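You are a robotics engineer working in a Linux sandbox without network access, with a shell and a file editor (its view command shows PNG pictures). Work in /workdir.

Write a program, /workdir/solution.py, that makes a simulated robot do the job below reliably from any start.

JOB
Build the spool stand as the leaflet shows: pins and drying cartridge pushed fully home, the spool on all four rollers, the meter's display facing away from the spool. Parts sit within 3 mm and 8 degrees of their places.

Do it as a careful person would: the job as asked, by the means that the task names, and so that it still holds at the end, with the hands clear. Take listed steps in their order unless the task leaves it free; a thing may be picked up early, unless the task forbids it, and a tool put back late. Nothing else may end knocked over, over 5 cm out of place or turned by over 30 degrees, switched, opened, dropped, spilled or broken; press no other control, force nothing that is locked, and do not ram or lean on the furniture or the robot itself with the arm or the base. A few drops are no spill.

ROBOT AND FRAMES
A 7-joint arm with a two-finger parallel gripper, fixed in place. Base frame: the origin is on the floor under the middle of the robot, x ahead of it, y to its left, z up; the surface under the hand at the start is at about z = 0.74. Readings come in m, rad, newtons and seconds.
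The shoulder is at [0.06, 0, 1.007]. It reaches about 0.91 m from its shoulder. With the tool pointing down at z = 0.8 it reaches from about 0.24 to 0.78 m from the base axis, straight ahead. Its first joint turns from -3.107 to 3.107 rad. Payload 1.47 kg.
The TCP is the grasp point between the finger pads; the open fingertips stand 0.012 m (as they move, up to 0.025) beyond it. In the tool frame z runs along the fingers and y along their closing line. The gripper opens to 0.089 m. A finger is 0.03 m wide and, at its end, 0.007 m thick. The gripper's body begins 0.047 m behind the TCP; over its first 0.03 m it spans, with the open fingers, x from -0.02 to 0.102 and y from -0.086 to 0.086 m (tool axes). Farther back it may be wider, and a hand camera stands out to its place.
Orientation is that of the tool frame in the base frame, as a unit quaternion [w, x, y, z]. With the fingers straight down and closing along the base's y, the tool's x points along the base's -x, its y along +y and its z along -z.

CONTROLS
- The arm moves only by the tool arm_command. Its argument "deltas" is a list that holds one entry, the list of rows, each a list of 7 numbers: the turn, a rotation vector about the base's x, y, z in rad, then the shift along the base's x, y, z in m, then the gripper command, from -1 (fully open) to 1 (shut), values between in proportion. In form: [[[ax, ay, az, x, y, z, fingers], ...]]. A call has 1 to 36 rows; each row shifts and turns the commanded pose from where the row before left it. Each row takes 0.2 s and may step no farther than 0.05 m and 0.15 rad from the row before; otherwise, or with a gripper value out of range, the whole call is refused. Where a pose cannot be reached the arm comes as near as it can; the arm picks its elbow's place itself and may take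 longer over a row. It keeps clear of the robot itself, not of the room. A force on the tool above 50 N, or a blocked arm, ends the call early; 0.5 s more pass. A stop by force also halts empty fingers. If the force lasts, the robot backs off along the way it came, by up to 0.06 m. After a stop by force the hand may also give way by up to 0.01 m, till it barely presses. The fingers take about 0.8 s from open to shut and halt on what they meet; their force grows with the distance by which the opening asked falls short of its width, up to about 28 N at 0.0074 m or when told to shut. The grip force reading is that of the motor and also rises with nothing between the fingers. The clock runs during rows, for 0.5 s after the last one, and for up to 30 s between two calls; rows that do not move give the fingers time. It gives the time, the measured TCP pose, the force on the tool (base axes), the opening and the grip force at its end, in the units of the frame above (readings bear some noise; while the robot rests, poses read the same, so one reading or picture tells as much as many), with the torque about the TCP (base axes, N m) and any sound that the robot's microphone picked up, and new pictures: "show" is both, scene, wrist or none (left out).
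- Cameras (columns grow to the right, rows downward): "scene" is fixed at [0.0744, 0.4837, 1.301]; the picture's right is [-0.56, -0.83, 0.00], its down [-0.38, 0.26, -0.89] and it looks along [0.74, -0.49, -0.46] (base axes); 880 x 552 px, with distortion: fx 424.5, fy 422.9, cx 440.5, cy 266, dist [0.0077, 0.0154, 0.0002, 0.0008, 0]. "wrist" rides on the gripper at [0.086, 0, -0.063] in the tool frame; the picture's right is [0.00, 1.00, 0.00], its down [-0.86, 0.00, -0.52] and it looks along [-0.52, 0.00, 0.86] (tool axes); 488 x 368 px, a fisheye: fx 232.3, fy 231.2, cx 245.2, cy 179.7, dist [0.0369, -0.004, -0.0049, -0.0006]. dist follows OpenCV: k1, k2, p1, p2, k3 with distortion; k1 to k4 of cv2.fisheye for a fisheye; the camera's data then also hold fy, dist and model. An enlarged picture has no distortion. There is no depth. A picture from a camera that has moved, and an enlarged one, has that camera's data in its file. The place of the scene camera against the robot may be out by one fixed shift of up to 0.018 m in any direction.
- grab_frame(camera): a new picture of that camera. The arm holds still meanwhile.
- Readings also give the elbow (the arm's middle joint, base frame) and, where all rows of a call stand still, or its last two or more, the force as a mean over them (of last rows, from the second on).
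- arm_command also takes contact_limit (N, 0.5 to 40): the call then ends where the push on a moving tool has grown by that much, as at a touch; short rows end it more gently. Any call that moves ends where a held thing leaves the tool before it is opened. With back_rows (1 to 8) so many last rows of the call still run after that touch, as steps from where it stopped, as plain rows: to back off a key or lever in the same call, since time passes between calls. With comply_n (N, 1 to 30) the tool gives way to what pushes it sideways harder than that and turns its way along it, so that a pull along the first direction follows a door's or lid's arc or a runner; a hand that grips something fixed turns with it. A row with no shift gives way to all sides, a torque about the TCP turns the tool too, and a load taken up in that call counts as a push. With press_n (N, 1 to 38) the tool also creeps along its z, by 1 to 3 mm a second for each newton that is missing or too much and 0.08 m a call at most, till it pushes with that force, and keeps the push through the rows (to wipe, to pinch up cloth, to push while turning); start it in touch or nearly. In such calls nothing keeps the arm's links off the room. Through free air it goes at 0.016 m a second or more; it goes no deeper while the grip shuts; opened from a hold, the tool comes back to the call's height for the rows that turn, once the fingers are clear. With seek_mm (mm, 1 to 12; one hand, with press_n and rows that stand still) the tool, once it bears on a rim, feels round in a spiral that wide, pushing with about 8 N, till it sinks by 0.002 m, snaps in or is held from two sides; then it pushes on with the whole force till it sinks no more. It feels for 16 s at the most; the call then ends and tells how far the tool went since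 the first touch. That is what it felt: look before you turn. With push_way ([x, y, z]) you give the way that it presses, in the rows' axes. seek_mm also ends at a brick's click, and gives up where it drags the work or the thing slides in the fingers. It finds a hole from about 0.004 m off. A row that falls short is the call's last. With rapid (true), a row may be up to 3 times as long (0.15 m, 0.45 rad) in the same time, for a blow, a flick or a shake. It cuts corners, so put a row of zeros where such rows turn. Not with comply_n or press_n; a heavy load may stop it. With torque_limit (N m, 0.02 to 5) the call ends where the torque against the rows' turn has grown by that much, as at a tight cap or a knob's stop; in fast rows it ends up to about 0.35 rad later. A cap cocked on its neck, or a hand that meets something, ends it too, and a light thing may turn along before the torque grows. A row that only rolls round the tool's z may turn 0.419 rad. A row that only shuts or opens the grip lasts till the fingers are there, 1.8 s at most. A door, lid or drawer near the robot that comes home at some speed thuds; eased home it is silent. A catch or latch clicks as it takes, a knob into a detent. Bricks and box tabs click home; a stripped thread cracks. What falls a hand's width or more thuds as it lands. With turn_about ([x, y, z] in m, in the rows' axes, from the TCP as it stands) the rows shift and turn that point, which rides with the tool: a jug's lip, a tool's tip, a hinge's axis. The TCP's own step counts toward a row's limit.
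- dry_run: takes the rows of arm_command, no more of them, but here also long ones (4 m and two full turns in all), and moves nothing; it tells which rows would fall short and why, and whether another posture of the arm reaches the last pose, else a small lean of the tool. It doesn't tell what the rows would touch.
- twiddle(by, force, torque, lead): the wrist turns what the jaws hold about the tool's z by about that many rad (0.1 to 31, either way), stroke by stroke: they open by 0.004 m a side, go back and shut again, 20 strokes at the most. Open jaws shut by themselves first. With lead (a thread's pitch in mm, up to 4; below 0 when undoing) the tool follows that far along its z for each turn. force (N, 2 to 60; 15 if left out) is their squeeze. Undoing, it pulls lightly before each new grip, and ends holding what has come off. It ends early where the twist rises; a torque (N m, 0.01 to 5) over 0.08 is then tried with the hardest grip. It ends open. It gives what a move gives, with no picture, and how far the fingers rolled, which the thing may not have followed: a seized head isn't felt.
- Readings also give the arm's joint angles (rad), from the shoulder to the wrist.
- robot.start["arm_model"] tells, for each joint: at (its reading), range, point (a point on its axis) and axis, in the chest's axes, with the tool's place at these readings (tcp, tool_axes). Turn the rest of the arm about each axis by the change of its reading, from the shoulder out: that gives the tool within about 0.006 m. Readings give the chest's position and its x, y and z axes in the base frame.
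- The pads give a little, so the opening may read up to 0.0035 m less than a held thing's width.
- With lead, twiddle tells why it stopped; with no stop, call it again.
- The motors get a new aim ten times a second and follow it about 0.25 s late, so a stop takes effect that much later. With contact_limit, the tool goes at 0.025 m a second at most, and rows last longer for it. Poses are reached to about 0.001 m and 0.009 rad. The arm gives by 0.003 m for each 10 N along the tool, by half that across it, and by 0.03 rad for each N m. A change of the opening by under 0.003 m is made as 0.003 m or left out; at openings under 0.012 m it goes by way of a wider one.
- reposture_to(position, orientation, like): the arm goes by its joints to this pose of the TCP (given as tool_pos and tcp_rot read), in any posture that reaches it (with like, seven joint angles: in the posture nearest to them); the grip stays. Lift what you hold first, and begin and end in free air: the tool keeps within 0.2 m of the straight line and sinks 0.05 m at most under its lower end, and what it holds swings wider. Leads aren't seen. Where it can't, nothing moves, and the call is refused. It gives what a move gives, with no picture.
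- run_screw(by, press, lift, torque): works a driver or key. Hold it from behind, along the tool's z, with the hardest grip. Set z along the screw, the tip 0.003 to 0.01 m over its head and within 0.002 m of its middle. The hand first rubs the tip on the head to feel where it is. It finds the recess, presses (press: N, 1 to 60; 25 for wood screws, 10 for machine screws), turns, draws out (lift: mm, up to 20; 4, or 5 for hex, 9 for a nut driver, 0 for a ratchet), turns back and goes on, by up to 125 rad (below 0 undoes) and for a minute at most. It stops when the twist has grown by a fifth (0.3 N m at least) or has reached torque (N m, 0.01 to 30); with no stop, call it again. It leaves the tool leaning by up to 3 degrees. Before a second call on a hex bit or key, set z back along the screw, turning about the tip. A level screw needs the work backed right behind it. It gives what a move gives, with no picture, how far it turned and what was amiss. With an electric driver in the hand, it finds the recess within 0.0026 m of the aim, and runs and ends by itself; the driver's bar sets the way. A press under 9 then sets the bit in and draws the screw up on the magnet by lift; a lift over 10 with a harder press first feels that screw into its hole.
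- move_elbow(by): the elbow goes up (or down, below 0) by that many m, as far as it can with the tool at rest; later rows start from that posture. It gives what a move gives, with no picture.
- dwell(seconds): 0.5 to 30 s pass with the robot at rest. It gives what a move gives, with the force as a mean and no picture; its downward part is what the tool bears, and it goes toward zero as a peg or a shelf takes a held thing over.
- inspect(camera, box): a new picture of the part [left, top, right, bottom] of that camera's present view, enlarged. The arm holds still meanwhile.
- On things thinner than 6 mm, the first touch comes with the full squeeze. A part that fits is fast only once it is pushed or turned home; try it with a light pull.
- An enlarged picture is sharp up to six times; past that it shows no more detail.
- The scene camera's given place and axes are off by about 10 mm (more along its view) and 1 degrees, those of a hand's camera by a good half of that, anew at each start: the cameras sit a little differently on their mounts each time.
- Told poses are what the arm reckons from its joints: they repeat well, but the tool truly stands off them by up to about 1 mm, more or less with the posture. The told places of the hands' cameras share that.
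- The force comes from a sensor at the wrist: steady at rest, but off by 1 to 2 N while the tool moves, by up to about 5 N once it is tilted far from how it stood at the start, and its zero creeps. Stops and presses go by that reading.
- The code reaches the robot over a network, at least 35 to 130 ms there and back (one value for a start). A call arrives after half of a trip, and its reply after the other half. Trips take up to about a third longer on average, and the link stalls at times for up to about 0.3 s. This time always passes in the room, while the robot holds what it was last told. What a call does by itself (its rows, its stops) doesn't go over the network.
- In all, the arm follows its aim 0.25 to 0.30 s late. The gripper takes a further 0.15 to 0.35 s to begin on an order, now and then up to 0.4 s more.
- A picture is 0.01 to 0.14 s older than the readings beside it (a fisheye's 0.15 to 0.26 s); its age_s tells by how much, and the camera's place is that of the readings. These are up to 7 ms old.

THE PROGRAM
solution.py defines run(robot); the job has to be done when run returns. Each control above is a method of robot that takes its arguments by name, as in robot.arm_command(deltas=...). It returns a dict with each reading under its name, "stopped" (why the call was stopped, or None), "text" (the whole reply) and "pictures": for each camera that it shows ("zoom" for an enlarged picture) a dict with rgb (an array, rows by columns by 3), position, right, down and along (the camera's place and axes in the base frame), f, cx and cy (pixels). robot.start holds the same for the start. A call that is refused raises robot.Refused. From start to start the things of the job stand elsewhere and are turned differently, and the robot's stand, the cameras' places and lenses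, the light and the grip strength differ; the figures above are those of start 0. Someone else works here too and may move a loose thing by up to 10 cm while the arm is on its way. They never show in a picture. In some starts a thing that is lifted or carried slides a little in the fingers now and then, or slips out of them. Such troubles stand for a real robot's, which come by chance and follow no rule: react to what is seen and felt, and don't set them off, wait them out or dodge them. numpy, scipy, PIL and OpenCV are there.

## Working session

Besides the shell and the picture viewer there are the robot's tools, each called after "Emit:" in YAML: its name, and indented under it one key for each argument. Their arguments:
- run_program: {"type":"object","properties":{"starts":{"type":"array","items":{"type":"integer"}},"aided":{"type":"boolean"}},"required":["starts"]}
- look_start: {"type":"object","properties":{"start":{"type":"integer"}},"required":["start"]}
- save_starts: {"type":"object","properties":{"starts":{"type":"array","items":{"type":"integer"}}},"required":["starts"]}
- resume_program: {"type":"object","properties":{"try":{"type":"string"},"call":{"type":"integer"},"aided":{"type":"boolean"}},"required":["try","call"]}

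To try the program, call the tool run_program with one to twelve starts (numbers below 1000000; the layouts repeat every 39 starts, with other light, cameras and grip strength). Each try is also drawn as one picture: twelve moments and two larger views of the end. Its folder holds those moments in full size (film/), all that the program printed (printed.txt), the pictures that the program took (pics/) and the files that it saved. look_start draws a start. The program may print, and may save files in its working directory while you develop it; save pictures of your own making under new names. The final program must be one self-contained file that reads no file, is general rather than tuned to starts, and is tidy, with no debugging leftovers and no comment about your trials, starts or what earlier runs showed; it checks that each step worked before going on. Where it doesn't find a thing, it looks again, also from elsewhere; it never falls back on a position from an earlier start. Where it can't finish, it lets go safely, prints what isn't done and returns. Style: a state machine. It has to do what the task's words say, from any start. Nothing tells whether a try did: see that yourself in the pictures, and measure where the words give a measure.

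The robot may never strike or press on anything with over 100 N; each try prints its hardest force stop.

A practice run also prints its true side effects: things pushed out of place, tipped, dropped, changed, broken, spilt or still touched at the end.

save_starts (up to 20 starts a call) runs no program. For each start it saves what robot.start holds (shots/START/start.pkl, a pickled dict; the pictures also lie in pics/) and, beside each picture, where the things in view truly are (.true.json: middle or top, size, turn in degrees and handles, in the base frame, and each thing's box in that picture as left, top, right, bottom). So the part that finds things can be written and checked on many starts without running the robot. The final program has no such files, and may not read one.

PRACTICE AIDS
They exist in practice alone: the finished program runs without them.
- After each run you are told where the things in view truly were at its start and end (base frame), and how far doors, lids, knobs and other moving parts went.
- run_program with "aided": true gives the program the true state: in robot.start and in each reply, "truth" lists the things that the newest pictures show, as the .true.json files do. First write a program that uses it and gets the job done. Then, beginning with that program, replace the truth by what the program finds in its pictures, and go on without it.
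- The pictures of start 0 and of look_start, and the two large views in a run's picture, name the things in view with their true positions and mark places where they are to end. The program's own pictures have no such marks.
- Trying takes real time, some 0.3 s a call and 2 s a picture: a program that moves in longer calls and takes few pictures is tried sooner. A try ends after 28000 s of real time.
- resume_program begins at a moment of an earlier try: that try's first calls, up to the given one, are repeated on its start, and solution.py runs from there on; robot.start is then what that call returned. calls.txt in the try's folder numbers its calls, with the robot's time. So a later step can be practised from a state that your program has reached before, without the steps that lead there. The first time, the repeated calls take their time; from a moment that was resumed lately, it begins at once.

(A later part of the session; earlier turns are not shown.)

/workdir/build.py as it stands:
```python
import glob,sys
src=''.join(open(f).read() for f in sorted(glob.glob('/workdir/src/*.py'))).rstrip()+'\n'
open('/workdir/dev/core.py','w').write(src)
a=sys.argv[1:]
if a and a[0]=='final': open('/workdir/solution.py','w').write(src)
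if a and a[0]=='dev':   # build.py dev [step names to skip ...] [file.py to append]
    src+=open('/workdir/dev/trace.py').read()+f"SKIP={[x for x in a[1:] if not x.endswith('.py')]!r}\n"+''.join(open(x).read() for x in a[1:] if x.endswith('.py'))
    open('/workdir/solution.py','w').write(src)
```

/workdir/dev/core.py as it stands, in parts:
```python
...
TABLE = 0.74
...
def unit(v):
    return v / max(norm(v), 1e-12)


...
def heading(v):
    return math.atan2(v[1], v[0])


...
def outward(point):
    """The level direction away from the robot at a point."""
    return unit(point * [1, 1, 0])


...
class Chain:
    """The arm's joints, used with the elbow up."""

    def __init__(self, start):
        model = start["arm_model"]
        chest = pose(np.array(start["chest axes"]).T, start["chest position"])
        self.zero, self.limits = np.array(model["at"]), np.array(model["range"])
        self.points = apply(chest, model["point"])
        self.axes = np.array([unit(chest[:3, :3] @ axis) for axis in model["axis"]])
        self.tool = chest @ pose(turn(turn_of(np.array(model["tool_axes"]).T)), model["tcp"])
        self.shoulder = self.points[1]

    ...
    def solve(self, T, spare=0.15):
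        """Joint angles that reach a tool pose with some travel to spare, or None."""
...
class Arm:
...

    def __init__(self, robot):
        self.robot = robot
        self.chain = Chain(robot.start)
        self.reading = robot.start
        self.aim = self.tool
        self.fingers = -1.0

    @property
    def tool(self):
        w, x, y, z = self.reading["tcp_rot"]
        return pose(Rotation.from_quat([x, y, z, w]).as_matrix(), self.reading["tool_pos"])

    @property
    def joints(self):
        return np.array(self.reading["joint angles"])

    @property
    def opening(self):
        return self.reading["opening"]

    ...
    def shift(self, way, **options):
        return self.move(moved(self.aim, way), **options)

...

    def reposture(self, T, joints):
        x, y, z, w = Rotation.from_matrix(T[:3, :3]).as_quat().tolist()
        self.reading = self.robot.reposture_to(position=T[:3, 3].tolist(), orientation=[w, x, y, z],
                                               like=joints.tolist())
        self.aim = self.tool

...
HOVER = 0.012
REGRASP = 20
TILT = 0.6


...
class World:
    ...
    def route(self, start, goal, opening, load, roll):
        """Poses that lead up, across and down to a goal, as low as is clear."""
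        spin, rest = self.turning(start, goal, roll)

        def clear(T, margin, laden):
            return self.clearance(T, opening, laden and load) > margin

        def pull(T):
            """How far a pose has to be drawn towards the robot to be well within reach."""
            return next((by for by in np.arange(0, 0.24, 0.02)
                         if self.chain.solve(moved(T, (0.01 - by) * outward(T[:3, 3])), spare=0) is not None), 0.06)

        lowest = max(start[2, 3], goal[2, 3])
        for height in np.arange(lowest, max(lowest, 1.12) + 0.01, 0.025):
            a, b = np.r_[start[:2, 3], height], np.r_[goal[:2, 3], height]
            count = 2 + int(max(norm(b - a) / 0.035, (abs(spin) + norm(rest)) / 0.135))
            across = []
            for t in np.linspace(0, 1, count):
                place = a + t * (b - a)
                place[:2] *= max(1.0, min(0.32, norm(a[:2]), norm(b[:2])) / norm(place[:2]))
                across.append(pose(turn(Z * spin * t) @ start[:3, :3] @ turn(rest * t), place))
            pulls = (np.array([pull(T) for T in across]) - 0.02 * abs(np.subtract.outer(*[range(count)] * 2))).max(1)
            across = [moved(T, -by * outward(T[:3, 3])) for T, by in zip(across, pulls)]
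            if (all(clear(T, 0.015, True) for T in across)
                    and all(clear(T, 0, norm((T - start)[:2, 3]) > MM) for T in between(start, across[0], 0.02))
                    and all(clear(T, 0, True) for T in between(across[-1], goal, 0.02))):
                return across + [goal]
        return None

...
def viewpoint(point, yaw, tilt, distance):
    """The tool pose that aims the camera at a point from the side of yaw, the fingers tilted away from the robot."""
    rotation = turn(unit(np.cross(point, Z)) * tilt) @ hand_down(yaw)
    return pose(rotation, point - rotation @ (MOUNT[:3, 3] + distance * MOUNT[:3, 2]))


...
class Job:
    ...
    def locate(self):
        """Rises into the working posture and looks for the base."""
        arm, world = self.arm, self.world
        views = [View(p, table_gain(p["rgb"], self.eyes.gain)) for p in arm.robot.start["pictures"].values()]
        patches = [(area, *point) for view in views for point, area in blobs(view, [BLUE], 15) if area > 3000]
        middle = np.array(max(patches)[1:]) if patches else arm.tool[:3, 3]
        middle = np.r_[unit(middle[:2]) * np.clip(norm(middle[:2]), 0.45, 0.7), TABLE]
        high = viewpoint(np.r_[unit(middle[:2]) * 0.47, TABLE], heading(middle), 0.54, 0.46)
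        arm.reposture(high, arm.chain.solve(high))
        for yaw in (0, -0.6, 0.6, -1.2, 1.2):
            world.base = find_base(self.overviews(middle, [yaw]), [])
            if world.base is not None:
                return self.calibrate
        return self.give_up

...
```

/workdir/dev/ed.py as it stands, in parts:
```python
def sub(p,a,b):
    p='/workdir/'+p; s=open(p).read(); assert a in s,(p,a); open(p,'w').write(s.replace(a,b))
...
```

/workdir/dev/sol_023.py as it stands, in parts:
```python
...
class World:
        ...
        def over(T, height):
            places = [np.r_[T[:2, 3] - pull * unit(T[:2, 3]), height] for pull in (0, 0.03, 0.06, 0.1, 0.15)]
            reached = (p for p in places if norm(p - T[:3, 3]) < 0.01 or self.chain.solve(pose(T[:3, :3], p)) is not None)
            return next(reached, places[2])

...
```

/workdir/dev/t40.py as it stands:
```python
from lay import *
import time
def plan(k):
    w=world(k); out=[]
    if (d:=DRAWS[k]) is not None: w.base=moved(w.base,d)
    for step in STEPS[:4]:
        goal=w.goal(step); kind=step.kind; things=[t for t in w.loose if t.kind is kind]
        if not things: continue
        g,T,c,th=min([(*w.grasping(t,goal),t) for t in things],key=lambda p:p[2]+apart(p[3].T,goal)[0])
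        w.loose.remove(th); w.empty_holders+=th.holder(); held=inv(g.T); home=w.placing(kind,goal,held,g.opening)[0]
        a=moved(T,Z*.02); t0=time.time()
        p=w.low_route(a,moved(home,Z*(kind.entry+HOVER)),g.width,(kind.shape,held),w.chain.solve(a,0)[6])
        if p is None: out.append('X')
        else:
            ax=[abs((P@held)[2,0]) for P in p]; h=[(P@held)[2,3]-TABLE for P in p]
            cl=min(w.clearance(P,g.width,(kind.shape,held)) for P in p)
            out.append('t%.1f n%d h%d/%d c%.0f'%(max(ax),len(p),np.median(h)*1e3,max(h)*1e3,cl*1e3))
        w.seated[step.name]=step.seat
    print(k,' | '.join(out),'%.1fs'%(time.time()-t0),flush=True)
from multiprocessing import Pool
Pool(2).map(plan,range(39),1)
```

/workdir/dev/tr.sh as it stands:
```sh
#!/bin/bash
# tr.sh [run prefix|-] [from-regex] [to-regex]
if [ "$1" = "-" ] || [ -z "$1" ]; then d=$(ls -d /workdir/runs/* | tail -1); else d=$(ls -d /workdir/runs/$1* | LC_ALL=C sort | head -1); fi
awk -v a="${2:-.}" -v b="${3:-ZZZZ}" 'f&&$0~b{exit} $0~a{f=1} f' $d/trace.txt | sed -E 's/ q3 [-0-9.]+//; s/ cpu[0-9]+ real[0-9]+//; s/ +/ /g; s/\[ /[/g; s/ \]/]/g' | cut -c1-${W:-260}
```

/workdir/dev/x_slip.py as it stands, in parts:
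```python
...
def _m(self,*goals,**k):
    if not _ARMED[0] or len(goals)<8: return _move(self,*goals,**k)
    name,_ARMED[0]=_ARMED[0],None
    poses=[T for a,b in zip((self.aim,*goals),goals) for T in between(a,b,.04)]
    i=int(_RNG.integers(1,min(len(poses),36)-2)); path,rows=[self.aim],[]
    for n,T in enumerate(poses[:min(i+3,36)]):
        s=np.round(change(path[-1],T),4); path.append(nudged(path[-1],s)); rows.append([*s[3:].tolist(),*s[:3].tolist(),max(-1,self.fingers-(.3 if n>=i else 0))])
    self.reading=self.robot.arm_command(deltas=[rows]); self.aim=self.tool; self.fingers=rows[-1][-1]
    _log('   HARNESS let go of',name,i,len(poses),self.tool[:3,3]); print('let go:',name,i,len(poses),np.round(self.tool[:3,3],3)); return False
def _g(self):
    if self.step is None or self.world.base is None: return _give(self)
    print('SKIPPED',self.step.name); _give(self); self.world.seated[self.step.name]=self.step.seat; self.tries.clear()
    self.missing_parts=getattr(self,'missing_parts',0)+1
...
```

```bash
cd /workdir; W=200 dev/tr.sh 032_start45 "== reach roller 2" "== survey roller 2 c124"
```

```text
== reach roller 2 c99
 c100 t259 1 [408.1 328.6 843.9] e [-0.5 0. 0.5] 3 F [-0.3, 0.1, -0.3] w41.5/0 q7 1.9 
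 c101 t263 17 [255.5 394.4 843.4] e [0. 0. 0.] 0 F [-0.5, 0.1, 0.1] w41.5/0 q7 3.1 STOP out of reach, approached as far as the arm can: row 13 (row 13: joint 6, 7 at its end (1 is at the shoulder); sh
 c102 t266 2 [238.4 369.5 843.6] e [-0.8 0.3 0.2] 0 F [-0.1, 0.2, -0.2] w41.5/0 q7 3.0 
== survey roller 2 c103
 c104 t268 21 [239. 368.5 930.8] e [0. 0. 0.] 0 F [-0.1, 0.3, -0.2] w41.5/0 q7 3.1 STOP out of reach, approached as far as the arm can: row 3 (row 3: joint 6, 7 at its end (1 is at the shoulder); shor
 c105 t269 2 [227.5 351.6 930.3] e [0. 0. 0.] 0 F [-0.3, 0.2, 0.0] w41.5/0 q7 3.0 STOP out of reach, approached as far as the arm can: row 1 (row 1: the arm would meet the robot's body; short by 0.01 
 c107 t271 15 [228. 350.9 964.8] e [0. 0. 0.] 0 F [-0.5, 0.3, -0.3] w41.5/0 q7 3.1 STOP out of reach, approached as far as the arm can: row 2 (row 2: joint 6, 7 at its end (1 is at the shoulder); shor
 c108 t272 2 [227.4 349.9 964.6] e [0. 0. 0.] 0 F [-0.5, 0.2, -0.3] w41.5/0 q7 3.1 STOP out of reach, approached as far as the arm can: row 1 (row 1: the arm would meet the robot's body; short by 0.02
 c110 t274 15 [227.9 347.7 974.2] e [0. 0. 0.] 0 F [-0.5, 0.0, -0.1] w41.5/0 q7 3.1 STOP out of reach, approached as far as the arm can: row 1 (row 1: joint 6, 7 at its end (1 is at the shoulder); sho
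 c111 t275 2 [227.5 346.6 974.6] e [0. 0. 0.] 0 F [-0.4, 0.3, -0.1] w41.5/0 q7 3.1 STOP out of reach, approached as far as the arm can: row 1 (row 1: the arm would meet the robot's body; short by 0.02
== survey roller 2 c112
 c113 t276 19 [227.8 345.5 983.6] e [0. 0. 0.] 0 F [-0.2, 0.1, 0.0] w41.5/0 q7 3.1 STOP out of reach, approached as far as the arm can: row 1 (row 1: joint 6, 7 at its end (1 is at the shoulder); shor
 c114 t277 2 [227.1 344.3 983.7] e [0. 0. 0.] 0 F [-0.2, 0.1, 0.1] w41.5/0 q7 3.1 STOP out of reach, approached as far as the arm can: row 1 (row 1: the arm would meet the robot's body; short by 0.029
 c116 t279 15 [228. 342.6 992.] e [0. 0. 0.] 0 F [-0.4, 0.1, -0.1] w41.5/0 q7 3.1 STOP out of reach, approached as far as the arm can: row 1 (row 1: joint 6, 7 at its end (1 is at the shoulder); short
 c117 t280 2 [227.6 341.7 992.] e [0. 0. 0.] 0 F [-0.3, 0.1, -0.2] w41.5/0 q7 3.1 STOP out of reach, approached as far as the arm can: row 1 (row 1: the arm would meet the robot's body; short by 0.029
 c119 t281 11 [227.2 340.7 996.9] e [0. 0. 0.] 0 F [-0.3, 0.1, -0.1] w41.5/0 q7 3.1 STOP out of reach, approached as far as the arm can: row 1 (row 1: joint 6, 7 at its end (1 is at the shoulder); sho
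 c120 t282 2 [226.7 339.8 997.] e [0. 0. 0.] 0 F [-0.4, 0.2, -0.1] w41.5/0 q7 3.1 STOP out of reach, approached as far as the arm can: row 1 (row 1: the arm would meet the robot's body; short by 0.029
 c122 t284 16 [227.1 338.7 1002.1] e [0. 0. 0.] 0 F [-0.7, 0.1, -0.2] w41.5/0 q7 3.1 STOP out of reach, approached as far as the arm can: row 1 (row 1: joint 6, 7 at its end (1 is at the shoulder); sh
 c123 t285 2 [227.1 338.6 1001.9] e [0. 0. 0.] 0 F [-0.7, 0.2, -0.4] w41.5/0 q7 3.1 STOP out of reach, approached as far as the arm can: row 1 (row 1: the arm would meet the robot's body; short by 0.0
```

```bash
cd /workdir; cat src/g_eyes.py
```

```text
# ---------------------------------------------------------------- looking

FAIR_FIT, GOOD_FIT, SURE_FIT = 0.7, 0.85, 1.2
CELL = 0.01
GRID = np.stack(np.meshgrid(*[np.arange(-110, 110) * CELL] * 2, [TABLE]), -1)[:, :, 0]


class Eyes:
    """Takes pictures with the hand's camera."""

    def __init__(self, arm):
        self.arm = arm
        picture = arm.robot.start["pictures"]["wrist"]
        self.lens = Lens(picture)
        self.gain = table_gain(picture["rgb"], np.ones(3, np.float32))
        self.mount_error = np.eye(4)

    def view(self, picture):
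        """The colour cast is taken from wide pictures only, as glare pales the table in close ones."""
        gain = table_gain(picture["rgb"], self.gain)
        self.gain = gain if picture.get("model") == "fisheye" else self.gain * gain[1] / self.gain[1]
        return View(picture, self.gain, self.mount_error, self.arm.reading)

    def frame(self):
        return self.view(self.arm.robot.grab_frame(camera="wrist")["pictures"]["wrist"])

    def zoom(self, point, radius):
        there = apply(inv(self.arm.tool @ MOUNT @ self.mount_error), point)
        half = np.clip(self.lens.focal[0] * math.atan(radius / norm(there)), 24, self.lens.size[1] / 2 - 1)
        middle = np.clip(self.lens.project(there), half, self.lens.size - half)
        window = [int(v) for v in (*(middle - half), *(middle + half))]
        return self.view(self.arm.robot.inspect(camera="wrist", box=window)["pictures"]["zoom"])

    def calibrate(self, views, base):
        """Finds how the camera sits on its mount from views of the base, which lies flat; gives the base's pose."""
        def misses(x):
            each = [change(told @ twist(x[:6]) @ there, level((*x[6:8], TABLE), x[8])) for told, there in seen]
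            return np.r_[np.ravel(each / np.repeat([0.0005, 0.003], 3)), x[:6] / np.repeat([0.008, 0.015], 3)]

        for reach in (0.03, 0.006):
            fits = [best_fit([view], BASE, fan(base, 4, 2), spread(20, 3), reach) for view in views]
            seen = [(view.told, inv(view.camera) @ fit.T) for view, fit in zip(views, fits) if fit.score > GOOD_FIT]
            if len(seen) < 3:
                return None
            x = least_squares(misses, np.r_[np.zeros(6), base[:2, 3], heading(base[:3, 0])], loss="soft_l1").x
            self.mount_error, base = twist(x[:6]), level((*x[6:8], TABLE), x[8])
            for view in views:
                view.mount(self.mount_error)
        return base if abs(misses(x)).max() < 6 else None


def viewpoint(point, yaw, tilt, distance):
    """The tool pose that aims the camera at a point from the side of yaw, the fingers tilted away from the robot."""
    rotation = turn(unit(np.cross(point, Z)) * tilt) @ hand_down(yaw)
    return pose(rotation, point - rotation @ (MOUNT[:3, 3] + distance * MOUNT[:3, 2]))


def facing(eye, T):
    """How squarely an eye sees the front or the back of the meter at T."""
    return abs(unit(apply(inv(T), eye))[1])


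def settle_display(views, meter):
    """Turns the meter's pose round if its light display is on the other face; tells whether that can be seen."""
    view = max(views, key=lambda view: facing(view.eye, meter.T))
    side = np.sign(apply(inv(meter.T), view.eye)[1])
    face = np.array([(x, 7 * side, z) for x in range(-13, 14) for z in range(-5, 14)]) * MM
    dark, light = np.percentile(sample(view.rgb, view.project(apply(meter.T, face))[None]).mean(2), [20, 75])
    if (light > 1.65 * dark) != (side < 0):
        meter.T = meter.T @ level((0, 0, 0), math.pi)
    return facing(view.eye, meter.T) > 0.35


def blobs(view, tones, height):
    """Patches of some colours: where each would be at a height over the table, and its area in square mm."""
    mask = (np.max([view.tone(tone) for tone in tones], axis=0) > 0.5).astype(np.uint8)
    if len(tones) > 1:
        mask = cv2.morphologyEx(mask, cv2.MORPH_CLOSE, np.ones((3, 3), np.uint8))
    _, _, stats, middles = cv2.connectedComponentsWithStats(mask)
    found = []
    for pixels, middle in zip(stats[1:, cv2.CC_STAT_AREA], middles[1:]):
        if pixels >= 8:
            point = view.on_level(middle, TABLE + height * MM)
            if norm(point[:2]) < 1.1:
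                found.append((point, pixels / (view.scale(point) * MM) ** 2))
    return found


def chart(views):
    """A plan of the table's level: how much each cell has the table's colour, over the views that show it."""
    points = GRID.reshape(-1, 3)
    shown = np.array([view.shows(points) for view in views])
    shares = [sample(view.tone(MAT), view.project(GRID)).ravel() for view in views]
    return ((shown * shares).sum(0) / np.maximum(shown.sum(0), 1)).reshape(GRID.shape[:2]).astype(np.float32)


def map_table(plan):
    """The table top's outline, and spots with nothing near them."""
    top = cv2.morphologyEx((plan > 0.5).astype(np.uint8), cv2.MORPH_OPEN, np.ones((3, 3), np.uint8))
    _, labels, stats, _ = cv2.connectedComponentsWithStats(top)
    top = labels == 1 + stats[1:, cv2.CC_STAT_AREA].argmax()
    bare = cv2.distanceTransform(top.astype(np.uint8), cv2.DIST_L2, 3) * CELL > 0.06
    return cv2.convexHull(GRID[top][:, :2].astype(np.float32)), list(GRID[::3, ::3][bare[::3, ::3]])


def find_leaflet(plan):
    """The middle of the leaflet's lower edge: the table shows before it and to both sides, but not behind it."""
    edge = GRID[(cv2.dilate(plan, np.ones((3, 3))) > 0.7) & (cv2.erode(plan, np.ones((3, 3))) < 0.5)]
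    along = np.linspace(-0.2, 0.2, 21)
    marks = [(1, [(x, -0.012) for x in along]), (-1, [(x, 0.012) for x in along]),
             (-1, [(x, y) for x in along[2:-2:2] for y in (0.04, 0.08, 0.12)]),
             *((0.5, [(side * x, y) for x in (0.235, 0.255) for y in (0.015, 0.025)]) for side in (-1, 1))]
    best, leaflet = 1.2, None
    for yaw in np.radians(np.arange(0, 360, 2)):
        R = turn(Z * yaw)
        spots = edge[edge @ R[:, 1] > 0.6 * norm(edge[:, :2], axis=1)]
        if len(spots):
            cells = (spots - GRID[0, 0])[:, None, :2] / CELL
            score = sum(weight * sample(plan, cells + np.array(offsets) @ R[:2, :2].T / CELL).mean(1)
                        for weight, offsets in marks)
            if score.max() > best:
                best, leaflet = score.max(), pose(R, spots[score.argmax()])
    return leaflet


def flat(T):
    return level((*T[:2, 3], TABLE), heading(T[:3, 0]))


def find_base(views, others):
    patches = [(area, point, view) for view in views for point, area in blobs(view, [BLUE], 15) if area > 8000]
    if not patches:
        return None
    _, point, view = max(patches, key=lambda patch: patch[0])
    guesses = fan(level((*point[:2], TABLE)), 180, 6)
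    fit = best_fit([view], BASE, guesses, spread([30, 30, 4], [0.5, 0.5, 5]), 0.04, others, keep=6)
    return flat(fit.T) if fit.score > 0.6 else None


def doubt(kind, T, shift, turns, axes=np.eye(3)):
    """The covariance of a part's pose; a round part is not let roll, as that can't be seen."""
    covariance = spread(shift, turns, axes)
    if kind.is_round:
        keep = np.eye(6)
        keep[3:, 3:] -= 0.999 * np.outer(T[:3, 0], T[:3, 0])
        covariance = keep @ covariance @ keep
    return covariance


def refit(views, thing, others, reach):
    """Fits a loose part anew near where it is believed to be."""
    slack = ([8, 8, 0.5], [0.1, 0.1, 6]) if thing.settled else ([8, 8, 6], [8, 8, 8])
    return best_fit(views, thing.kind.shape, fan(thing.T, 8, 4), doubt(thing.kind, thing.T, *slack), reach,
                    others + thing.holder())


def identify(views, kind, point, floors, others):
    """The part near a point, in whichever way it rests on one of some levels; None if it isn't there."""
    ways = [(rest, floor) for floor in floors for rest in kind.rests] + [(kind.stored, TABLE)] * bool(kind.holder)
    guesses = []
    for rest, floor in ways:
        place = views[0].on_level(views[0].project(point), floor + rest.height * MM)
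        poses = [pose(turn(Z * yaw) @ rest.rotation, place) for yaw in np.radians(np.arange(0, rest.period, 12))]
        fits = [Fit(views, kind.shape, T, doubt(kind, T, [20, 20, 0.5], [1, 1, 10]), others) for T in poses]
        fits.sort(key=lambda fit: -fit.slide(0.012 + 0.35 * kind.shape.radius).match)
        guesses += [Thing(kind, fit.T, True, rest is kind.stored and bool(kind.holder)) for fit in fits[:2]]
    found = sorted(((refit(views, thing, others, 0.005), thing) for thing in guesses), key=lambda pair: -pair[0].score)
    if found[0][0].score < SURE_FIT:
        askew = [Thing(kind, fit.T) for fit, _ in found[:4]]
        found += [(fit, thing) for thing in askew
                  if apply((fit := refit(views, thing, others, 0.016)).T, kind.shape.hull)[:, 2].min() > TABLE - 0.002]
    fit, thing = max(found, key=lambda pair: pair[0].score + 0.1 * pair[1].settled)
    thing.T = fit.T
    if kind.holder and not thing.settled:
        thing.stored = abs(fit.T[2, 3] - TABLE - kind.stored.height * MM) < 0.005 and abs(fit.T[2, 0]) < 0.1
    return thing if fit.score > GOOD_FIT else None
```

```bash
cd /workdir; grep -A3 -E "^  c(8[6-9]|9[0-9]|10[0-7]) " runs/032_start45/trace.txt | grep "^  c" | cut -c1-420 | sed -E 's/ +/ /g' | awk '!s[$1]++'; python3 - <<'E'
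import pickle,numpy as np
np.set_printoptions(precision=2,suppress=True)
S,st=pickle.load(open('/workdir/runs/032_start45/snaps.pkl','rb'))
for k,v in S.items():
    if 55<=k[0]<=125: print(k,v['joints'])
print(st['arm_model']['range'])
E
```

```text
 c86 t232 1 [417. 126.3 776.7] e [-0.2 -0.4 0.3] 5 F [-0.4, 0.3, -0.1] w29.5/18 q3 -0.1 q7 1.1 
 c87 t233 4 [417. 126.6 796.6] e [-0.2 -0.1 0.2] 5 F [-0.1, 0.1, -0.3] w29.5/18 q3 -0.1 q7 1.1 
 c89 t240 29 [409.2 329.7 832.7] e [0.1 0.3 0.8] 1 F [-0.2, 0.2, -0.1] w29.5/18 q3 -0.2 q7 2.1 
 c92 t242 2 [408.3 328.6 825.6] e [-0.5 0.2 0.6] 2 F [-0.4, 0.1, -0.4] w29.5/18 q3 -0.2 q7 2.1 
 c94 t243 3 [408.5 328.3 822.4] e [-0.1 -0.2 0.5] 4 F [-0.3, 0.1, -0.2] w29.5/18 q3 -0.3 q7 2.0 
 c95 t248 21 [408.7 328.6 795.1] e [0.1 0.1 1.7] 3 F [-0.3, 0.2, 2.8] w29.5/18 q3 -0.5 q7 1.9 
 c97 t249 1 [408.3 328.4 793.4] e [-0.3 -0.1 -0. ] 3 F [-0.3, -0.1, -0.1] w41.5/0 q3 -0.5 q7 1.9 
 c98 t251 6 [408.1 328.5 844. ] e [-0.5 -0.1 0.6] 4 F [-0.2, 0.1, -0.2] w41.5/0 q3 -0.5 q7 1.9 
 c100 t259 1 [408.1 328.6 843.9] e [-0.5 0. 0.5] 3 F [-0.3, 0.1, -0.3] w41.5/0 q3 -0.5 q7 1.9 
 c101 t263 17 [255.5 394.4 843.4] e [0. 0. 0.] 0 F [-0.5, 0.1, 0.1] w41.5/0 q3 -1.7 q7 3.1 STOP out of reach, approached as far as the arm can: row 13 (row 13: joint 6, 7 at its end (1 is at the shoulder); short by 0.009 m and 0.087 rad)
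 c102 t266 2 [238.4 369.5 843.6] e [-0.8 0.3 0.2] 0 F [-0.1, 0.2, -0.2] w41.5/0 q3 -1.7 q7 3.0 
 c104 t268 21 [239. 368.5 930.8] e [0. 0. 0.] 0 F [-0.1, 0.3, -0.2] w41.5/0 q3 -1.8 q7 3.1 STOP out of reach, approached as far as the arm can: row 3 (row 3: joint 6, 7 at its end (1 is at the shoulder); short by 0.022 m and 0.0 rad)
 c105 t269 2 [227.5 351.6 930.3] e [0. 0. 0.] 0 F [-0.3, 0.2, 0.0] w41.5/0 q3 -1.8 q7 3.0 STOP out of reach, approached as far as the arm can: row 1 (row 1: the arm would meet the robot's body; short by 0.01 m and 0.0 rad)
 c107 t271 15 [228. 350.9 964.8] e [0. 0. 0.] 0 F [-0.5, 0.3, -0.3] w41.5/0 q3 -1.8 q7 3.1 STOP out of reach, approached as far as the arm can: row 2 (row 2: joint 6, 7 at its end (1 is at the shoulder); short by 0.033 m and 0.0 rad)
 c108 t272 2 [227.4 349.9 964.6] e [0. 0. 0.] 0 F [-0.5, 0.2, -0.3] w41.5/0 q3 -1.8 q7 3.1 STOP out of reach, approached as far as the arm can: row 1 (row 1: the arm would meet the robot's body; short by 0.029 m and 0.0 rad)
 c110 t274 15 [227.9 347.7 974.2] e [0. 0. 0.] 0 F [-0.5, 0.0, -0.1] w41.5/0 q3 -1.9 q7 3.1 STOP out of reach, approached as far as the arm can: row 1 (row 1: joint 6, 7 at its end (1 is at the shoulder); short by 0.023 m and 0.0 rad)
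 c111 t275 2 [227.5 346.6 974.6] e [0. 0. 0.] 0 F [-0.4, 0.3, -0.1] w41.5/0 q3 -1.9 q7 3.1 STOP out of reach, approached as far as the arm can: row 1 (row 1: the arm would meet the robot's body; short by 0.029 m and 0.0 rad)
(55, 'choose') [ 0.29  0.52 -0.09  1.54  0.05  1.09  1.13]
(55, 'draw_base') [ 0.29  0.52 -0.09  1.54  0.05  1.09  1.13]
(55, 'reach') [ 0.29  0.52 -0.09  1.54  0.05  1.09  1.13]
(59, 'grasp') [ 0.41  0.1  -0.01  2.38 -0.    0.67  1.22]
(61, 'lift') [ 0.41  0.22 -0.01  2.4   0.    0.52  1.22]
(63, 'carry') [ 0.41  0.17 -0.01  2.39  0.    0.58  1.22]
(65, 'lost') [0.35 0.49 0.22 1.98 0.01 1.27 0.19]
(67, 'survey') [0.34 0.43 0.23 1.97 0.02 1.34 0.19]
(80, 'choose') [ 0.73 -0.01 -0.1   2.25  0.    0.9  -1.06]
(80, 'draw_base') [ 0.73 -0.01 -0.1   2.25  0.    0.9  -1.06]
(80, 'reach') [ 0.73 -0.01 -0.1   2.25  0.    0.9  -1.06]
(84, 'grasp') [ 0.5  -0.06 -0.15  2.56 -0.01  0.63  1.17]
(86, 'lift') [ 0.49  0.09 -0.15  2.58  0.03  0.46  1.13]
(88, 'carry') [ 0.49  0.03 -0.15  2.58  0.01  0.53  1.15]
(89, 'align') [ 0.89  0.7  -0.22  1.46 -2.98 -1.    2.07]
(93, 'lower_in') [ 0.89  0.7  -0.22  1.47 -2.97 -0.99  2.07]
(96, 'release') [ 1.03  0.78 -0.46  1.5  -2.75 -0.95  1.9 ]
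(98, 'check') [ 1.06  0.72 -0.5   1.47 -2.77 -1.05  1.91]
(99, 'choose') [ 1.06  0.72 -0.5   1.47 -2.77 -1.05  1.91]
(99, 'reach') [ 1.06  0.72 -0.5   1.47 -2.77 -1.05  1.91]
(103, 'survey') [ 2.05  1.2  -1.57  1.97 -1.91 -1.43  3.05]
(112, 'survey') [ 2.1   1.11 -1.85  1.89 -2.08 -1.66  3.05]
(124, 'survey') [ 2.12  1.03 -1.88  1.87 -2.15 -1.66  3.06]
[[-3.05433, 3.05433], [-2.02458, 2.05949], [-3.05433, 3.05433], [-0.05236, 3.15905], [-3.05433, 3.05433], [-1.65806, 3.10669], [-3.05433, 3.05433]]
```

```bash
cd /workdir; W=220 dev/tr.sh 032_start49 "== carry roller 3" "== survey roller 3 c184" | grep -v "^ settled" | cut -c1-200
```

```text
== carry roller 3 c106 held [0.2 -0.3 12.8] [180. 0.2 -0.1]
 HARNESS let go of roller 3 6 26 [0.271 0.483 0.791]
 c108 t238 2 [257.1 457. 791.1] e [0.4 0.1 0.2] 4 F [-0.1, -2.0, -1.3] w39.6/0 q7 1.0 
== lost roller 3 c108 held [0.2 -0.3 12.8] [180. 0.2 -0.1]
 c109 t239 1 [257.1 457.1 791.1] e [0.4 0.2 0.2] 4 F [-0.2, -2.0, -1.2] w42.8/0 q7 1.0 
 c110 t240 2 [257.5 457.2 821.6] e [0.8 0.3 0.7] 6 F [-0.2, -2.3, -1.4] w42.8/0 q7 1.1 
== survey roller 3 c110
 c111 t244 17 [118.5 455.8 1094.4] e [0.6 -0.3 0.6] 8 F [-0.4, -1.4, -0.3] w42.8/0 q7 3.0 
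 c113 t247 9 [323.5 343.2 1094.2] e [1.4 -0.5 0.4] 5 F [-0.1, -0.2, 0.3] w42.8/0 q7 2.6 
 c115 t249 2 [322. 344. 1094.3] e [-0.1 0.3 0.5] 6 F [-0.1, -0.3, 0.3] w42.8/0 q7 2.7 
 c117 t251 9 [446.9 147.7 1094.4] e [-0.6 0.5 0.6] 6 F [0.0, 1.0, 1.2] w42.8/0 q7 2.6 
 c119 t253 2 [447.1 147.5 1094.1] e [-0.4 0.3 0.3] 5 F [0.1, 0.9, 1.0] w42.8/0 q7 2.8 
 #49 find_base base [425.4 454.4 741.1] [0. -0. -72.2] d [15.8 1.7 1.1 -0. -0.5 -2.6] m1.45 s0.76 c1.00 seen1.00 = 1.26
 leaflet [630. 520. 740.] [0. 0. -54.]
 c121 t259 14 [315.6 440.9 1093.6] e [0. 0. 0.] 0 F [0.0, -0.2, 0.5] w42.8/0 q7 3.0 STOP out of reach, approached as far as the arm can: row 11 (row 11: joint 6, 7 at its end (1 is at the shoulder); s
 c122 t261 2 [297.6 416.7 1093.3] e [-0.5 0.2 -0.3] 0 F [0.2, -0.4, 0.2] w42.8/0 q7 3.0 
== survey roller 3 c123
 c124 t265 12 [25.5 470.4 1093.4] e [0.5 -0. -0.4] 5 F [-0.5, -1.8, -0.7] w42.8/0 q7 2.5 
 c126 t267 2 [24.2 470.9 1094.4] e [-0.8 0.5 0.6] 4 F [-0.3, -1.8, -0.8] w42.8/0 q7 2.9 
 c128 t270 9 [233.5 408.6 1094.1] e [-0.4 -0.3 0.3] 5 F [-0.3, -1.0, 0.2] w42.8/0 q7 2.6 
 c130 t272 2 [233.5 408.7 1094.2] e [-0.4 -0.2 0.4] 5 F [-0.3, -0.9, 0.1] w42.8/0 q7 2.7 
 c132 t274 9 [393.6 259.7 1094.3] e [0.7 -0.2 0.5] 3 F [-0.1, 0.3, 0.8] w42.8/0 q7 2.6 
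 c134 t276 2 [393.1 260.1 1094.2] e [0.2 0.2 0.4] 1 F [0.0, 0.5, 0.9] w42.8/0 q7 2.8 
 c136 t279 9 [467.2 55.1 1093.6] e [-0.6 -0.3 -0.2] 6 F [0.2, 1.3, 1.3] w42.8/0 q7 2.6 
 #53 find_base base [424.8 455.1 740.8] [0. -0. -72.1] d [18.8 1. 0.8 -0.1 -0.5 -2.3] m1.43 s0.72 c0.99 seen1.00 = 1.21
 leaflet [630. 520. 740.] [0. 0. -54.]
 c138 t285 16 [317.6 430. 1093.3] e [0. 0. 0.] 0 F [0.1, -0.1, -0.1] w42.8/0 q7 3.0 STOP out of reach, approached as far as the arm can: row 13 (row 13: joint 6, 7 at its end (1 is at the shoulder); s
 c139 t287 2 [299.1 406.8 1092.4] e [-0.7 0.9 -0.9] 2 F [0.3, -0.4, 0.1] w42.8/0 q7 3.0 
== survey roller 3 c140
 c141 t291 14 [-64.3 465.3 1094.5] e [4.7 -0.7 0.7] 15 F [-0.3, -2.2, -1.1] w42.8/0 q7 2.9 out of reach, approached as far as the arm can: row 13 (row 13: the arm would meet the robot's body; short by
 c143 t294 2 [-69.1 465.4 1093.2] e [-0.1 -0.6 -0.6] 4 F [-0.4, -2.3, -1.0] w42.8/0 q7 2.9 
 c145 t296 9 [140.6 449. 1093.5] e [0. -0.6 -0.3] 4 F [-0.3, -1.3, -0.5] w42.8/0 q7 2.6 
 c147 t298 2 [140.5 449.1 1093.6] e [-0.1 -0.5 -0.2] 8 F [-0.4, -1.3, -0.2] w42.8/0 q7 2.8 
 c149 t301 9 [321.8 343.3 1094.] e [-0.3 -0.4 0.2] 3 F [-0.1, -0.4, 0.5] w42.8/0 q7 2.6 
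 c151 t303 2 [322.1 343.2 1093.8] e [0. -0.5 0.] 4 F [0.1, -0.4, 0.4] w42.8/0 q7 2.7 
 c153 t305 9 [439.6 168.5 1093.5] e [0. -0.9 -0.3] 3 F [0.3, 0.8, 1.0] w42.8/0 q7 2.6 
 c155 t307 2 [440.1 169.6 1093.7] e [0.5 0.2 -0.1] 3 F [0.2, 0.8, 0.8] w42.8/0 q7 2.7 
 c157 t310 9 [469.6 -38.3 1094.1] e [0.1 0.4 0.3] 6 F [0.5, 1.7, 1.2] w42.8/0 q7 2.5 
 #58 find_base base [425.5 455.1 740.8] [0. -0. -72.1] d [21.1 1.3 0.8 -0.1 -0.4 -2.1] m1.45 s0.77 c0.99 seen0.98 = 1.26
 leaflet [630. 520. 740.] [0. 0. -54.]
 c159 t317 19 [312.4 427.4 1093.9] e [0. 0. 0.] 0 F [0.3, -0.3, 0.1] w42.8/0 q7 3.1 STOP out of reach, approached as far as the arm can: row 16 (row 16: joint 6, 7 at its end (1 is at the shoulder); s
 c160 t319 2 [294.9 403.2 1093.] e [0.2 0. -0.9] 3 F [0.5, -0.3, -0.3] w42.8/0 q7 3.0 
 c162 t322 10 [438.6 200. 1093.5] e [-0.3 -0.3 0.3] 3 F [0.3, -0.7, 0.0] w42.8/0 q7 2.8 
 c164 t332 6 [439.3 200. 901.9] e [0.4 -0.3 -0.1] 3 F [0.6, -0.4, -0.1] w42.8/0 q7 2.7 
 #64 identify roller [405.8 185.3 763.6] [-0. 0. 153.3] d [0. 0. 0. -0. -0. -46.5] m1.39 s0.95 c0.99 seen0.94 = 1.45
== choose roller 3 c165
== draw_base roller 3 c165
== choose roller 3 c165
== reach roller 3 c165
 c166 t339 1 [439.3 200.1 902.] e [0.4 -0.2 0.] 5 F [0.5, -0.4, -0.1] w42.8/0 q7 2.7 
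 c167 t341 9 [406.3 186.3 902.3] e [0.5 1. 0.3] 5 F [0.4, -0.4, -0.1] w42.8/0 q7 3.1 
 c169 t346 3 [405.6 184.7 826.3] e [-0.2 -0.6 -0.2] 3 F [0.3, -0.4, 0.1] w42.8/0 q7 3.0 
 #65 refit roller [405.9 185.8 763.8] [-0. 0. 153.3] d [0.1 0.6 0.2 -0. -0. -0.5] m1.67 s0.94 c1.00 seen0.92 = 1.44
== grasp roller 3 c170
 c171 t349 6 [405.7 184.8 776.7] e [-0.2 -1. -0.] 2 F [0.3, -0.4, 0.1] w42.8/0 q7 3.0 
 c172 t351 1 [405.7 184.8 776.8] e [-0.2 -1. 0.1] 2 F [0.3, -0.4, 0.0] w29.6/18 q7 3.0 
== lift roller 3 c172 held [-0. -0. 12.9] [180. 0. 180.]
 c173 t352 4 [405.8 185.5 796.7] e [-0.1 -0.3 -0.] 2 F [0.5, -0.4, -0.3] w29.6/18 q7 3.0 
 #66 sight_held roller [405.9 185.8 784.2] [-0. -0.1 153.3] d [0.1 0.3 0.5 0.8 1.5 2.6] m1.37 s0.90 c0.97 seen0.97 = 1.38
== carry roller 3 c174 held [-0. -0.3 12.5] [180. 0.1 179.9]
 c175 t359 30 [483.6 464.1 828.] e [0. 0. 0.] 0 F [-0.2, -1.2, -1.0] w29.6/18 q7 1.9 STOP out of reach, approached as far as the arm can: row 26 (row 26: the arm is stretched; short by 0.003 m and 0.0
 c176 t361 2 [461. 444.5 828.1] e [-1. 1.2 0.1] 3 F [0.1, -1.3, -0.8] w29.6/18 q7 1.5 
== survey roller 3 c177 held [-0. -0.3 12.5] [180. 0.1 179.9]
 c178 t364 18 [460.5 442.8 971.4] e [0. 0. 0.] 0 F [0.2, -1.3, -0.5] w29.6/18 q7 1.9 STOP out of reach, approached as far as the arm can: row 4 (row 4: joint 6 at its end (1 is at the shoulder); short
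 c179 t366 2 [438.6 421.6 971.6] e [-0.3 -0.4 0.2] 0 F [0.1, -1.0, -0.9] w29.6/18 q7 1.6 
 c181 t370 15 [436.7 420.7 1052.3] e [0. 0. 0.] 0 F [-0.2, -1.3, -1.2] w29.6/18 q7 2.1 STOP out of reach, approached as far as the arm can: row 3 (row 3: joint 6 at its end (1 is at the shoulder); sho
 c182 t372 2 [414.5 400.5 1052.1] e [-0.6 0.6 -0.2] 9 F [-0.1, -1.4, -0.6] w29.6/18 q7 2.0 
 c183 t375 17 [445. 172.8 1093.9] e [0. 0. 0.] 0 F [0.0, 0.3, 0.7] w29.6/18 q7 3.0 STOP out of reach, approached as far as the arm can: row 15 (row 15: joint 3, 5 at its end (1 is at the shoulder); sh
 c184 t377 2 [417.4 161. 1093.6] e [0.4 -0.9 -0.3] 3 F [0.5, 1.1, 0.4] w29.6/18 q7 3.0 
```

```bash
cd /workdir; cat > dev/jt.py <<'E'
import pickle,sys,glob,numpy as np
np.set_printoptions(precision=2,suppress=True)
S,st=pickle.load(open(sorted(glob.glob(f'/workdir/runs/{sys.argv[1]}*'))[0]+'/snaps.pkl','rb'))
a,b=(int(x) for x in sys.argv[2:4]) if len(sys.argv)>2 else (0,9999)
for k,v in S.items():
    if a<=k[0]<=b and k[1] not in('draw_base','choose','lift','lower_in','check','release'): print(k,v['joints'])
E
python3 dev/jt.py 032_start49 55 200; for r in 50 51; do echo $r; python3 dev/jt.py 032_start$r 55 170; done
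```

```text
(59, 'reach') [ 0.42  0.63 -0.02  1.36  0.01  1.16 -1.12]
(63, 'grasp') [ 0.88  0.39  0.35  1.98 -0.19  0.79 -0.94]
(67, 'carry') [ 0.92  0.45  0.31  2.   -0.21  0.72 -0.93]
(68, 'align') [ 0.79  0.52  0.18  1.74 -0.12  0.89 -0.87]
(78, 'reach') [ 0.78  0.51  0.19  1.73 -0.12  0.92 -0.87]
(82, 'grasp') [ 0.74  0.13 -0.17  2.34  0.03  0.68  1.01]
(86, 'carry') [ 0.73  0.2  -0.16  2.35  0.05  0.59  0.99]
(87, 'align') [ 0.9   1.07 -0.07  0.79 -3.08 -1.28  2.11]
(97, 'reach') [ 1.02  1.08 -0.43  0.78 -2.75 -1.33  1.97]
(102, 'grasp') [ 1.47  0.72 -0.33  1.47 -2.9  -1.    1.94]
(106, 'carry') [ 1.56  0.78 -0.48  1.5  -2.74 -0.96  1.82]
(108, 'lost') [ 0.84  0.69 -0.07  1.8  -2.17 -0.79  1.  ]
(110, 'survey') [ 0.87  0.63 -0.09  1.8  -2.21 -0.84  1.07]
(123, 'survey') [-1.66 -0.55  2.33  1.05 -2.72 -1.52  3.02]
(140, 'survey') [-1.64 -0.55  2.28  1.07 -2.71 -1.54  3.  ]
(165, 'reach') [-1.92 -0.66  2.04  1.71 -2.51 -1.17  2.65]
(170, 'grasp') [-1.68 -1.27  1.55  2.07 -1.85 -1.45  3.02]
(174, 'carry') [-1.69 -1.29  1.62  2.09 -1.8  -1.4   3.  ]
(177, 'survey') [-2.33 -0.98  2.82  1.03 -2.45 -1.05  1.79]
(184, 'survey') [-2.67  0.44  3.06  2.16 -3.08 -0.65  3.01]
(192, 'survey') [-2.85  0.69  3.06  2.34 -3.07 -0.68  3.01]
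50
(67, 'reach') [ 0.49  0.45 -0.25  1.66  0.13  1.05 -1.2 ]
(71, 'grasp') [ 1.13  0.3   0.17  2.1  -0.07  0.75 -0.55]
(75, 'carry') [ 1.12  0.36  0.17  2.12 -0.1   0.68 -0.53]
(78, 'lost') [ 0.59  0.52  0.53  1.82  2.66 -0.85 -1.82]
(80, 'survey') [ 0.56  0.48  0.57  1.8   2.69 -0.92 -1.85]
(92, 'survey') [ 2.93 -0.43 -1.8   1.44  2.7  -1.52 -2.66]
(109, 'survey') [ 2.98 -0.37 -1.94  1.43  2.78 -1.52 -2.72]
(128, 'reach') [ 2.97 -0.37 -1.91  1.44  2.77 -1.52 -2.71]
(132, 'survey') [ 2.97 -0.39 -2.1   1.36  2.8  -1.57 -1.9 ]
(150, 'reach') [ 3.04 -0.36 -2.14  1.36  2.83 -1.53 -2.8 ]
(154, 'survey') [ 2.97 -0.4  -2.04  1.37  2.77 -1.56 -2.38]
51
(56, 'grasp') [-0.44  0.16  0.01  2.29 -0.01  0.69  1.14]
(60, 'carry') [-0.5   0.23  0.07  2.3  -0.03  0.6   1.16]
(61, 'align') [ 0.12 -0.02 -0.17  2.5  -0.01  0.65  0.97]
(71, 'reach') [ 0.12 -0.06 -0.17  2.49 -0.02  0.7   0.98]
(75, 'grasp') [ 0.51 -0.06  0.04  2.57  0.02  0.64 -0.53]
(79, 'carry') [ 0.5   0.02  0.04  2.58  0.01  0.53 -0.53]
(80, 'align') [-0.04  0.35  0.11  2.    3.08 -0.79 -2.02]
(90, 'reach') [-0.38  0.36  0.52  2.    2.89 -0.83 -1.84]
(94, 'grasp') [-0.85  0.48  0.48  1.88  2.84 -0.84 -1.78]
(98, 'carry') [-0.87  0.55  0.53  1.9   2.76 -0.78 -1.71]
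(100, 'lost') [ 0.07  0.49  0.18  2.32  1.93 -0.75 -0.52]
(102, 'survey') [ 0.03  0.41  0.21  2.3   2.01 -0.78 -0.64]
(120, 'reach') [ 2.26 -0.38 -2.47  1.84  2.87 -1.02 -1.8 ]
(125, 'grasp') [ 2.87 -0.65 -1.87  2.16  2.35 -0.94 -2.74]
(129, 'carry') [ 2.86 -0.82 -1.82  2.21  2.13 -0.99 -2.55]
(130, 'align') [-0.43  0.25  0.27  2.16  3.05 -0.74 -2.23]
(140, 'reach') [-0.67  0.25  0.55  2.15  2.97 -0.79 -2.15]
(144, 'survey') [-1.74  1.58  1.86  2.48  1.77 -1.32 -3.06]
(163, 'reach') [-0.85  0.36  0.62  1.84  2.9  -1.01 -1.83]
(167, 'survey') [-1.67  1.58  2.01  2.31  1.84 -1.45 -3.06]
```

```bash
cd /workdir; cat dev/ed.py; cat > dev/e1.py <<'E'
from ed import *
sub(D,'''    """The arm's joints, used with the elbow up."""
''','''    """The arm's joints, used with the elbow up and the wrist kept short of where it would flip over."""
''')
sub(D,'''np.array(model["range"])
''','''np.array(model["range"])
        self.limits[4], self.limits[5, 0] = (-1.7, 1.7), 0.12
''')
sub(D,'''    @property
    def force(self):
        return np.array(self.reading["force"])
''','''    @property
    def tangled(self):
        """Whether the arm has left its working posture."""
        return self.joints[5] < 0 or abs(self.joints[4]) > 2.2 or abs(self.joints[2]) > 1.5
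''')
sub(D,'''    def reposture(self, T, joints):
        x, y, z, w = Rotation.from_matrix(T[:3, :3]).as_quat().tolist()
        self.reading = self.robot.reposture_to(position=T[:3, 3].tolist(), orientation=[w, x, y, z],
                                               like=joints.tolist())
''','''    def rise(self, towards):
        """Goes straight up, and then into the working posture, high over the table on the side of a point."""
        self.shift(Z * max(0, 1.05 - self.aim[2, 3]))
        T = viewpoint(outward(towards) * 0.47 + Z * TABLE, heading(towards), 0.54, 0.46)
        x, y, z, w = Rotation.from_matrix(T[:3, :3]).as_quat().tolist()
        self.reading = self.robot.reposture_to(position=T[:3, 3].tolist(), orientation=[w, x, y, z],
                                               like=self.chain.solve(T).tolist())
''')
sub(H,'''        high = viewpoint(np.r_[unit(middle[:2]) * 0.47, TABLE], heading(middle), 0.54, 0.46)
        arm.reposture(high, arm.chain.solve(high))
''','''        arm.rise(middle)
''')
sub(H,'''            return False
        roll, trip =''','''            return False
        if arm.tangled:
            arm.rise(arm.aim[:3, 3])
        roll, trip =''')
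sub(F,'''            if (all(clear(T, 0.015, True) for T in across)
''','''            if (all(self.chain.solve(T, spare=0) is not None and clear(T, 0.015, True) for T in across)
''')
sub(F,'''REGRASP = 20
TILT = 0.6
''','''REGRASP = 20
TILT = 0.6
''')
E
PYTHONPATH=dev python3 dev/e1.py; grep -n "\.force\b" src/*.py dev/trace.py; python3 build.py dev dev/x_slip.py; cd dev; time python3 t40.py | grep -E "t0\.0|X" ; time python3 plan_all.py "range(39)" 0
```

```text
def sub(p,a,b):
    p='/workdir/'+p; s=open(p).read(); assert a in s,(p,a); open(p,'w').write(s.replace(a,b))
def cut(p,a,b,new):
    p='/workdir/'+p; s=open(p).read(); i=s.index(a); j=s.index(b,i) if b else len(s); open(p,'w').write(s[:i]+new+s[j:])
A,B,C,D,E,F,G,H=['src/'+n+'.py' for n in 'a_geometry b_shapes c_vision d_arm e_parts f_world g_eyes h_job'.split()]
4 t0.0 n21 h41/78 c8 | t0.6 n28 h57/78 c6 | t0.6 n22 h43/79 c9 | t0.6 n25 h37/78 c8 0.4s
12 t0.6 n21 h41/79 c7 | t0.0 n21 h42/78 c7 | t0.6 n22 h42/78 c8 | t0.6 n30 h42/78 c7 0.5s
19 t0.6 n23 h48/78 c8 | t0.6 n28 h59/78 c7 | t0.0 n23 h41/78 c9 | t0.6 n31 h38/78 c7 0.4s
27 t0.6 n26 h64/80 c7 | t0.6 n26 h47/78 c7 | t0.0 n22 h40/78 c8 | t0.6 n35 h49/78 c7 0.5s
28 t0.0 n14 h56/78 c8 | t0.0 n15 h44/78 c9 | t0.0 n20 h42/78 c8 | t0.6 n29 h44/78 c6 0.5s
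35 t0.6 n21 h50/79 c8 | t0.6 n22 h42/79 c4 | t0.0 n23 h34/78 c8 | t0.0 n27 h41/80 c8 0.5s
36 t0.6 n22 h42/78 c9 | t0.6 n22 h43/78 c9 | t0.6 n21 h44/78 c8 | t0.0 n32 h38/78 c8 0.9s
38 t0.6 n22 h43/78 c8 | t0.6 n32 h48/79 c7 | t0.6 n23 h42/79 c7 | t0.0 n26 h42/78 c8 0.4s
8 . . . . . . . . 2.0 . . . 8s
19 . . . . . . . . . 8.1 . . 10s
20 . . . . . . 3.7 . . . . . 18s
36 . . . . . . . . . 25.6 . 2.3 8s
37 . . . . . . . . . 22.3 . . 9s
real	1m23.493s
user	2m41.397s
sys	0m0.532s

real	2m50.332s
user	5m34.653s
sys	0m1.817s
```

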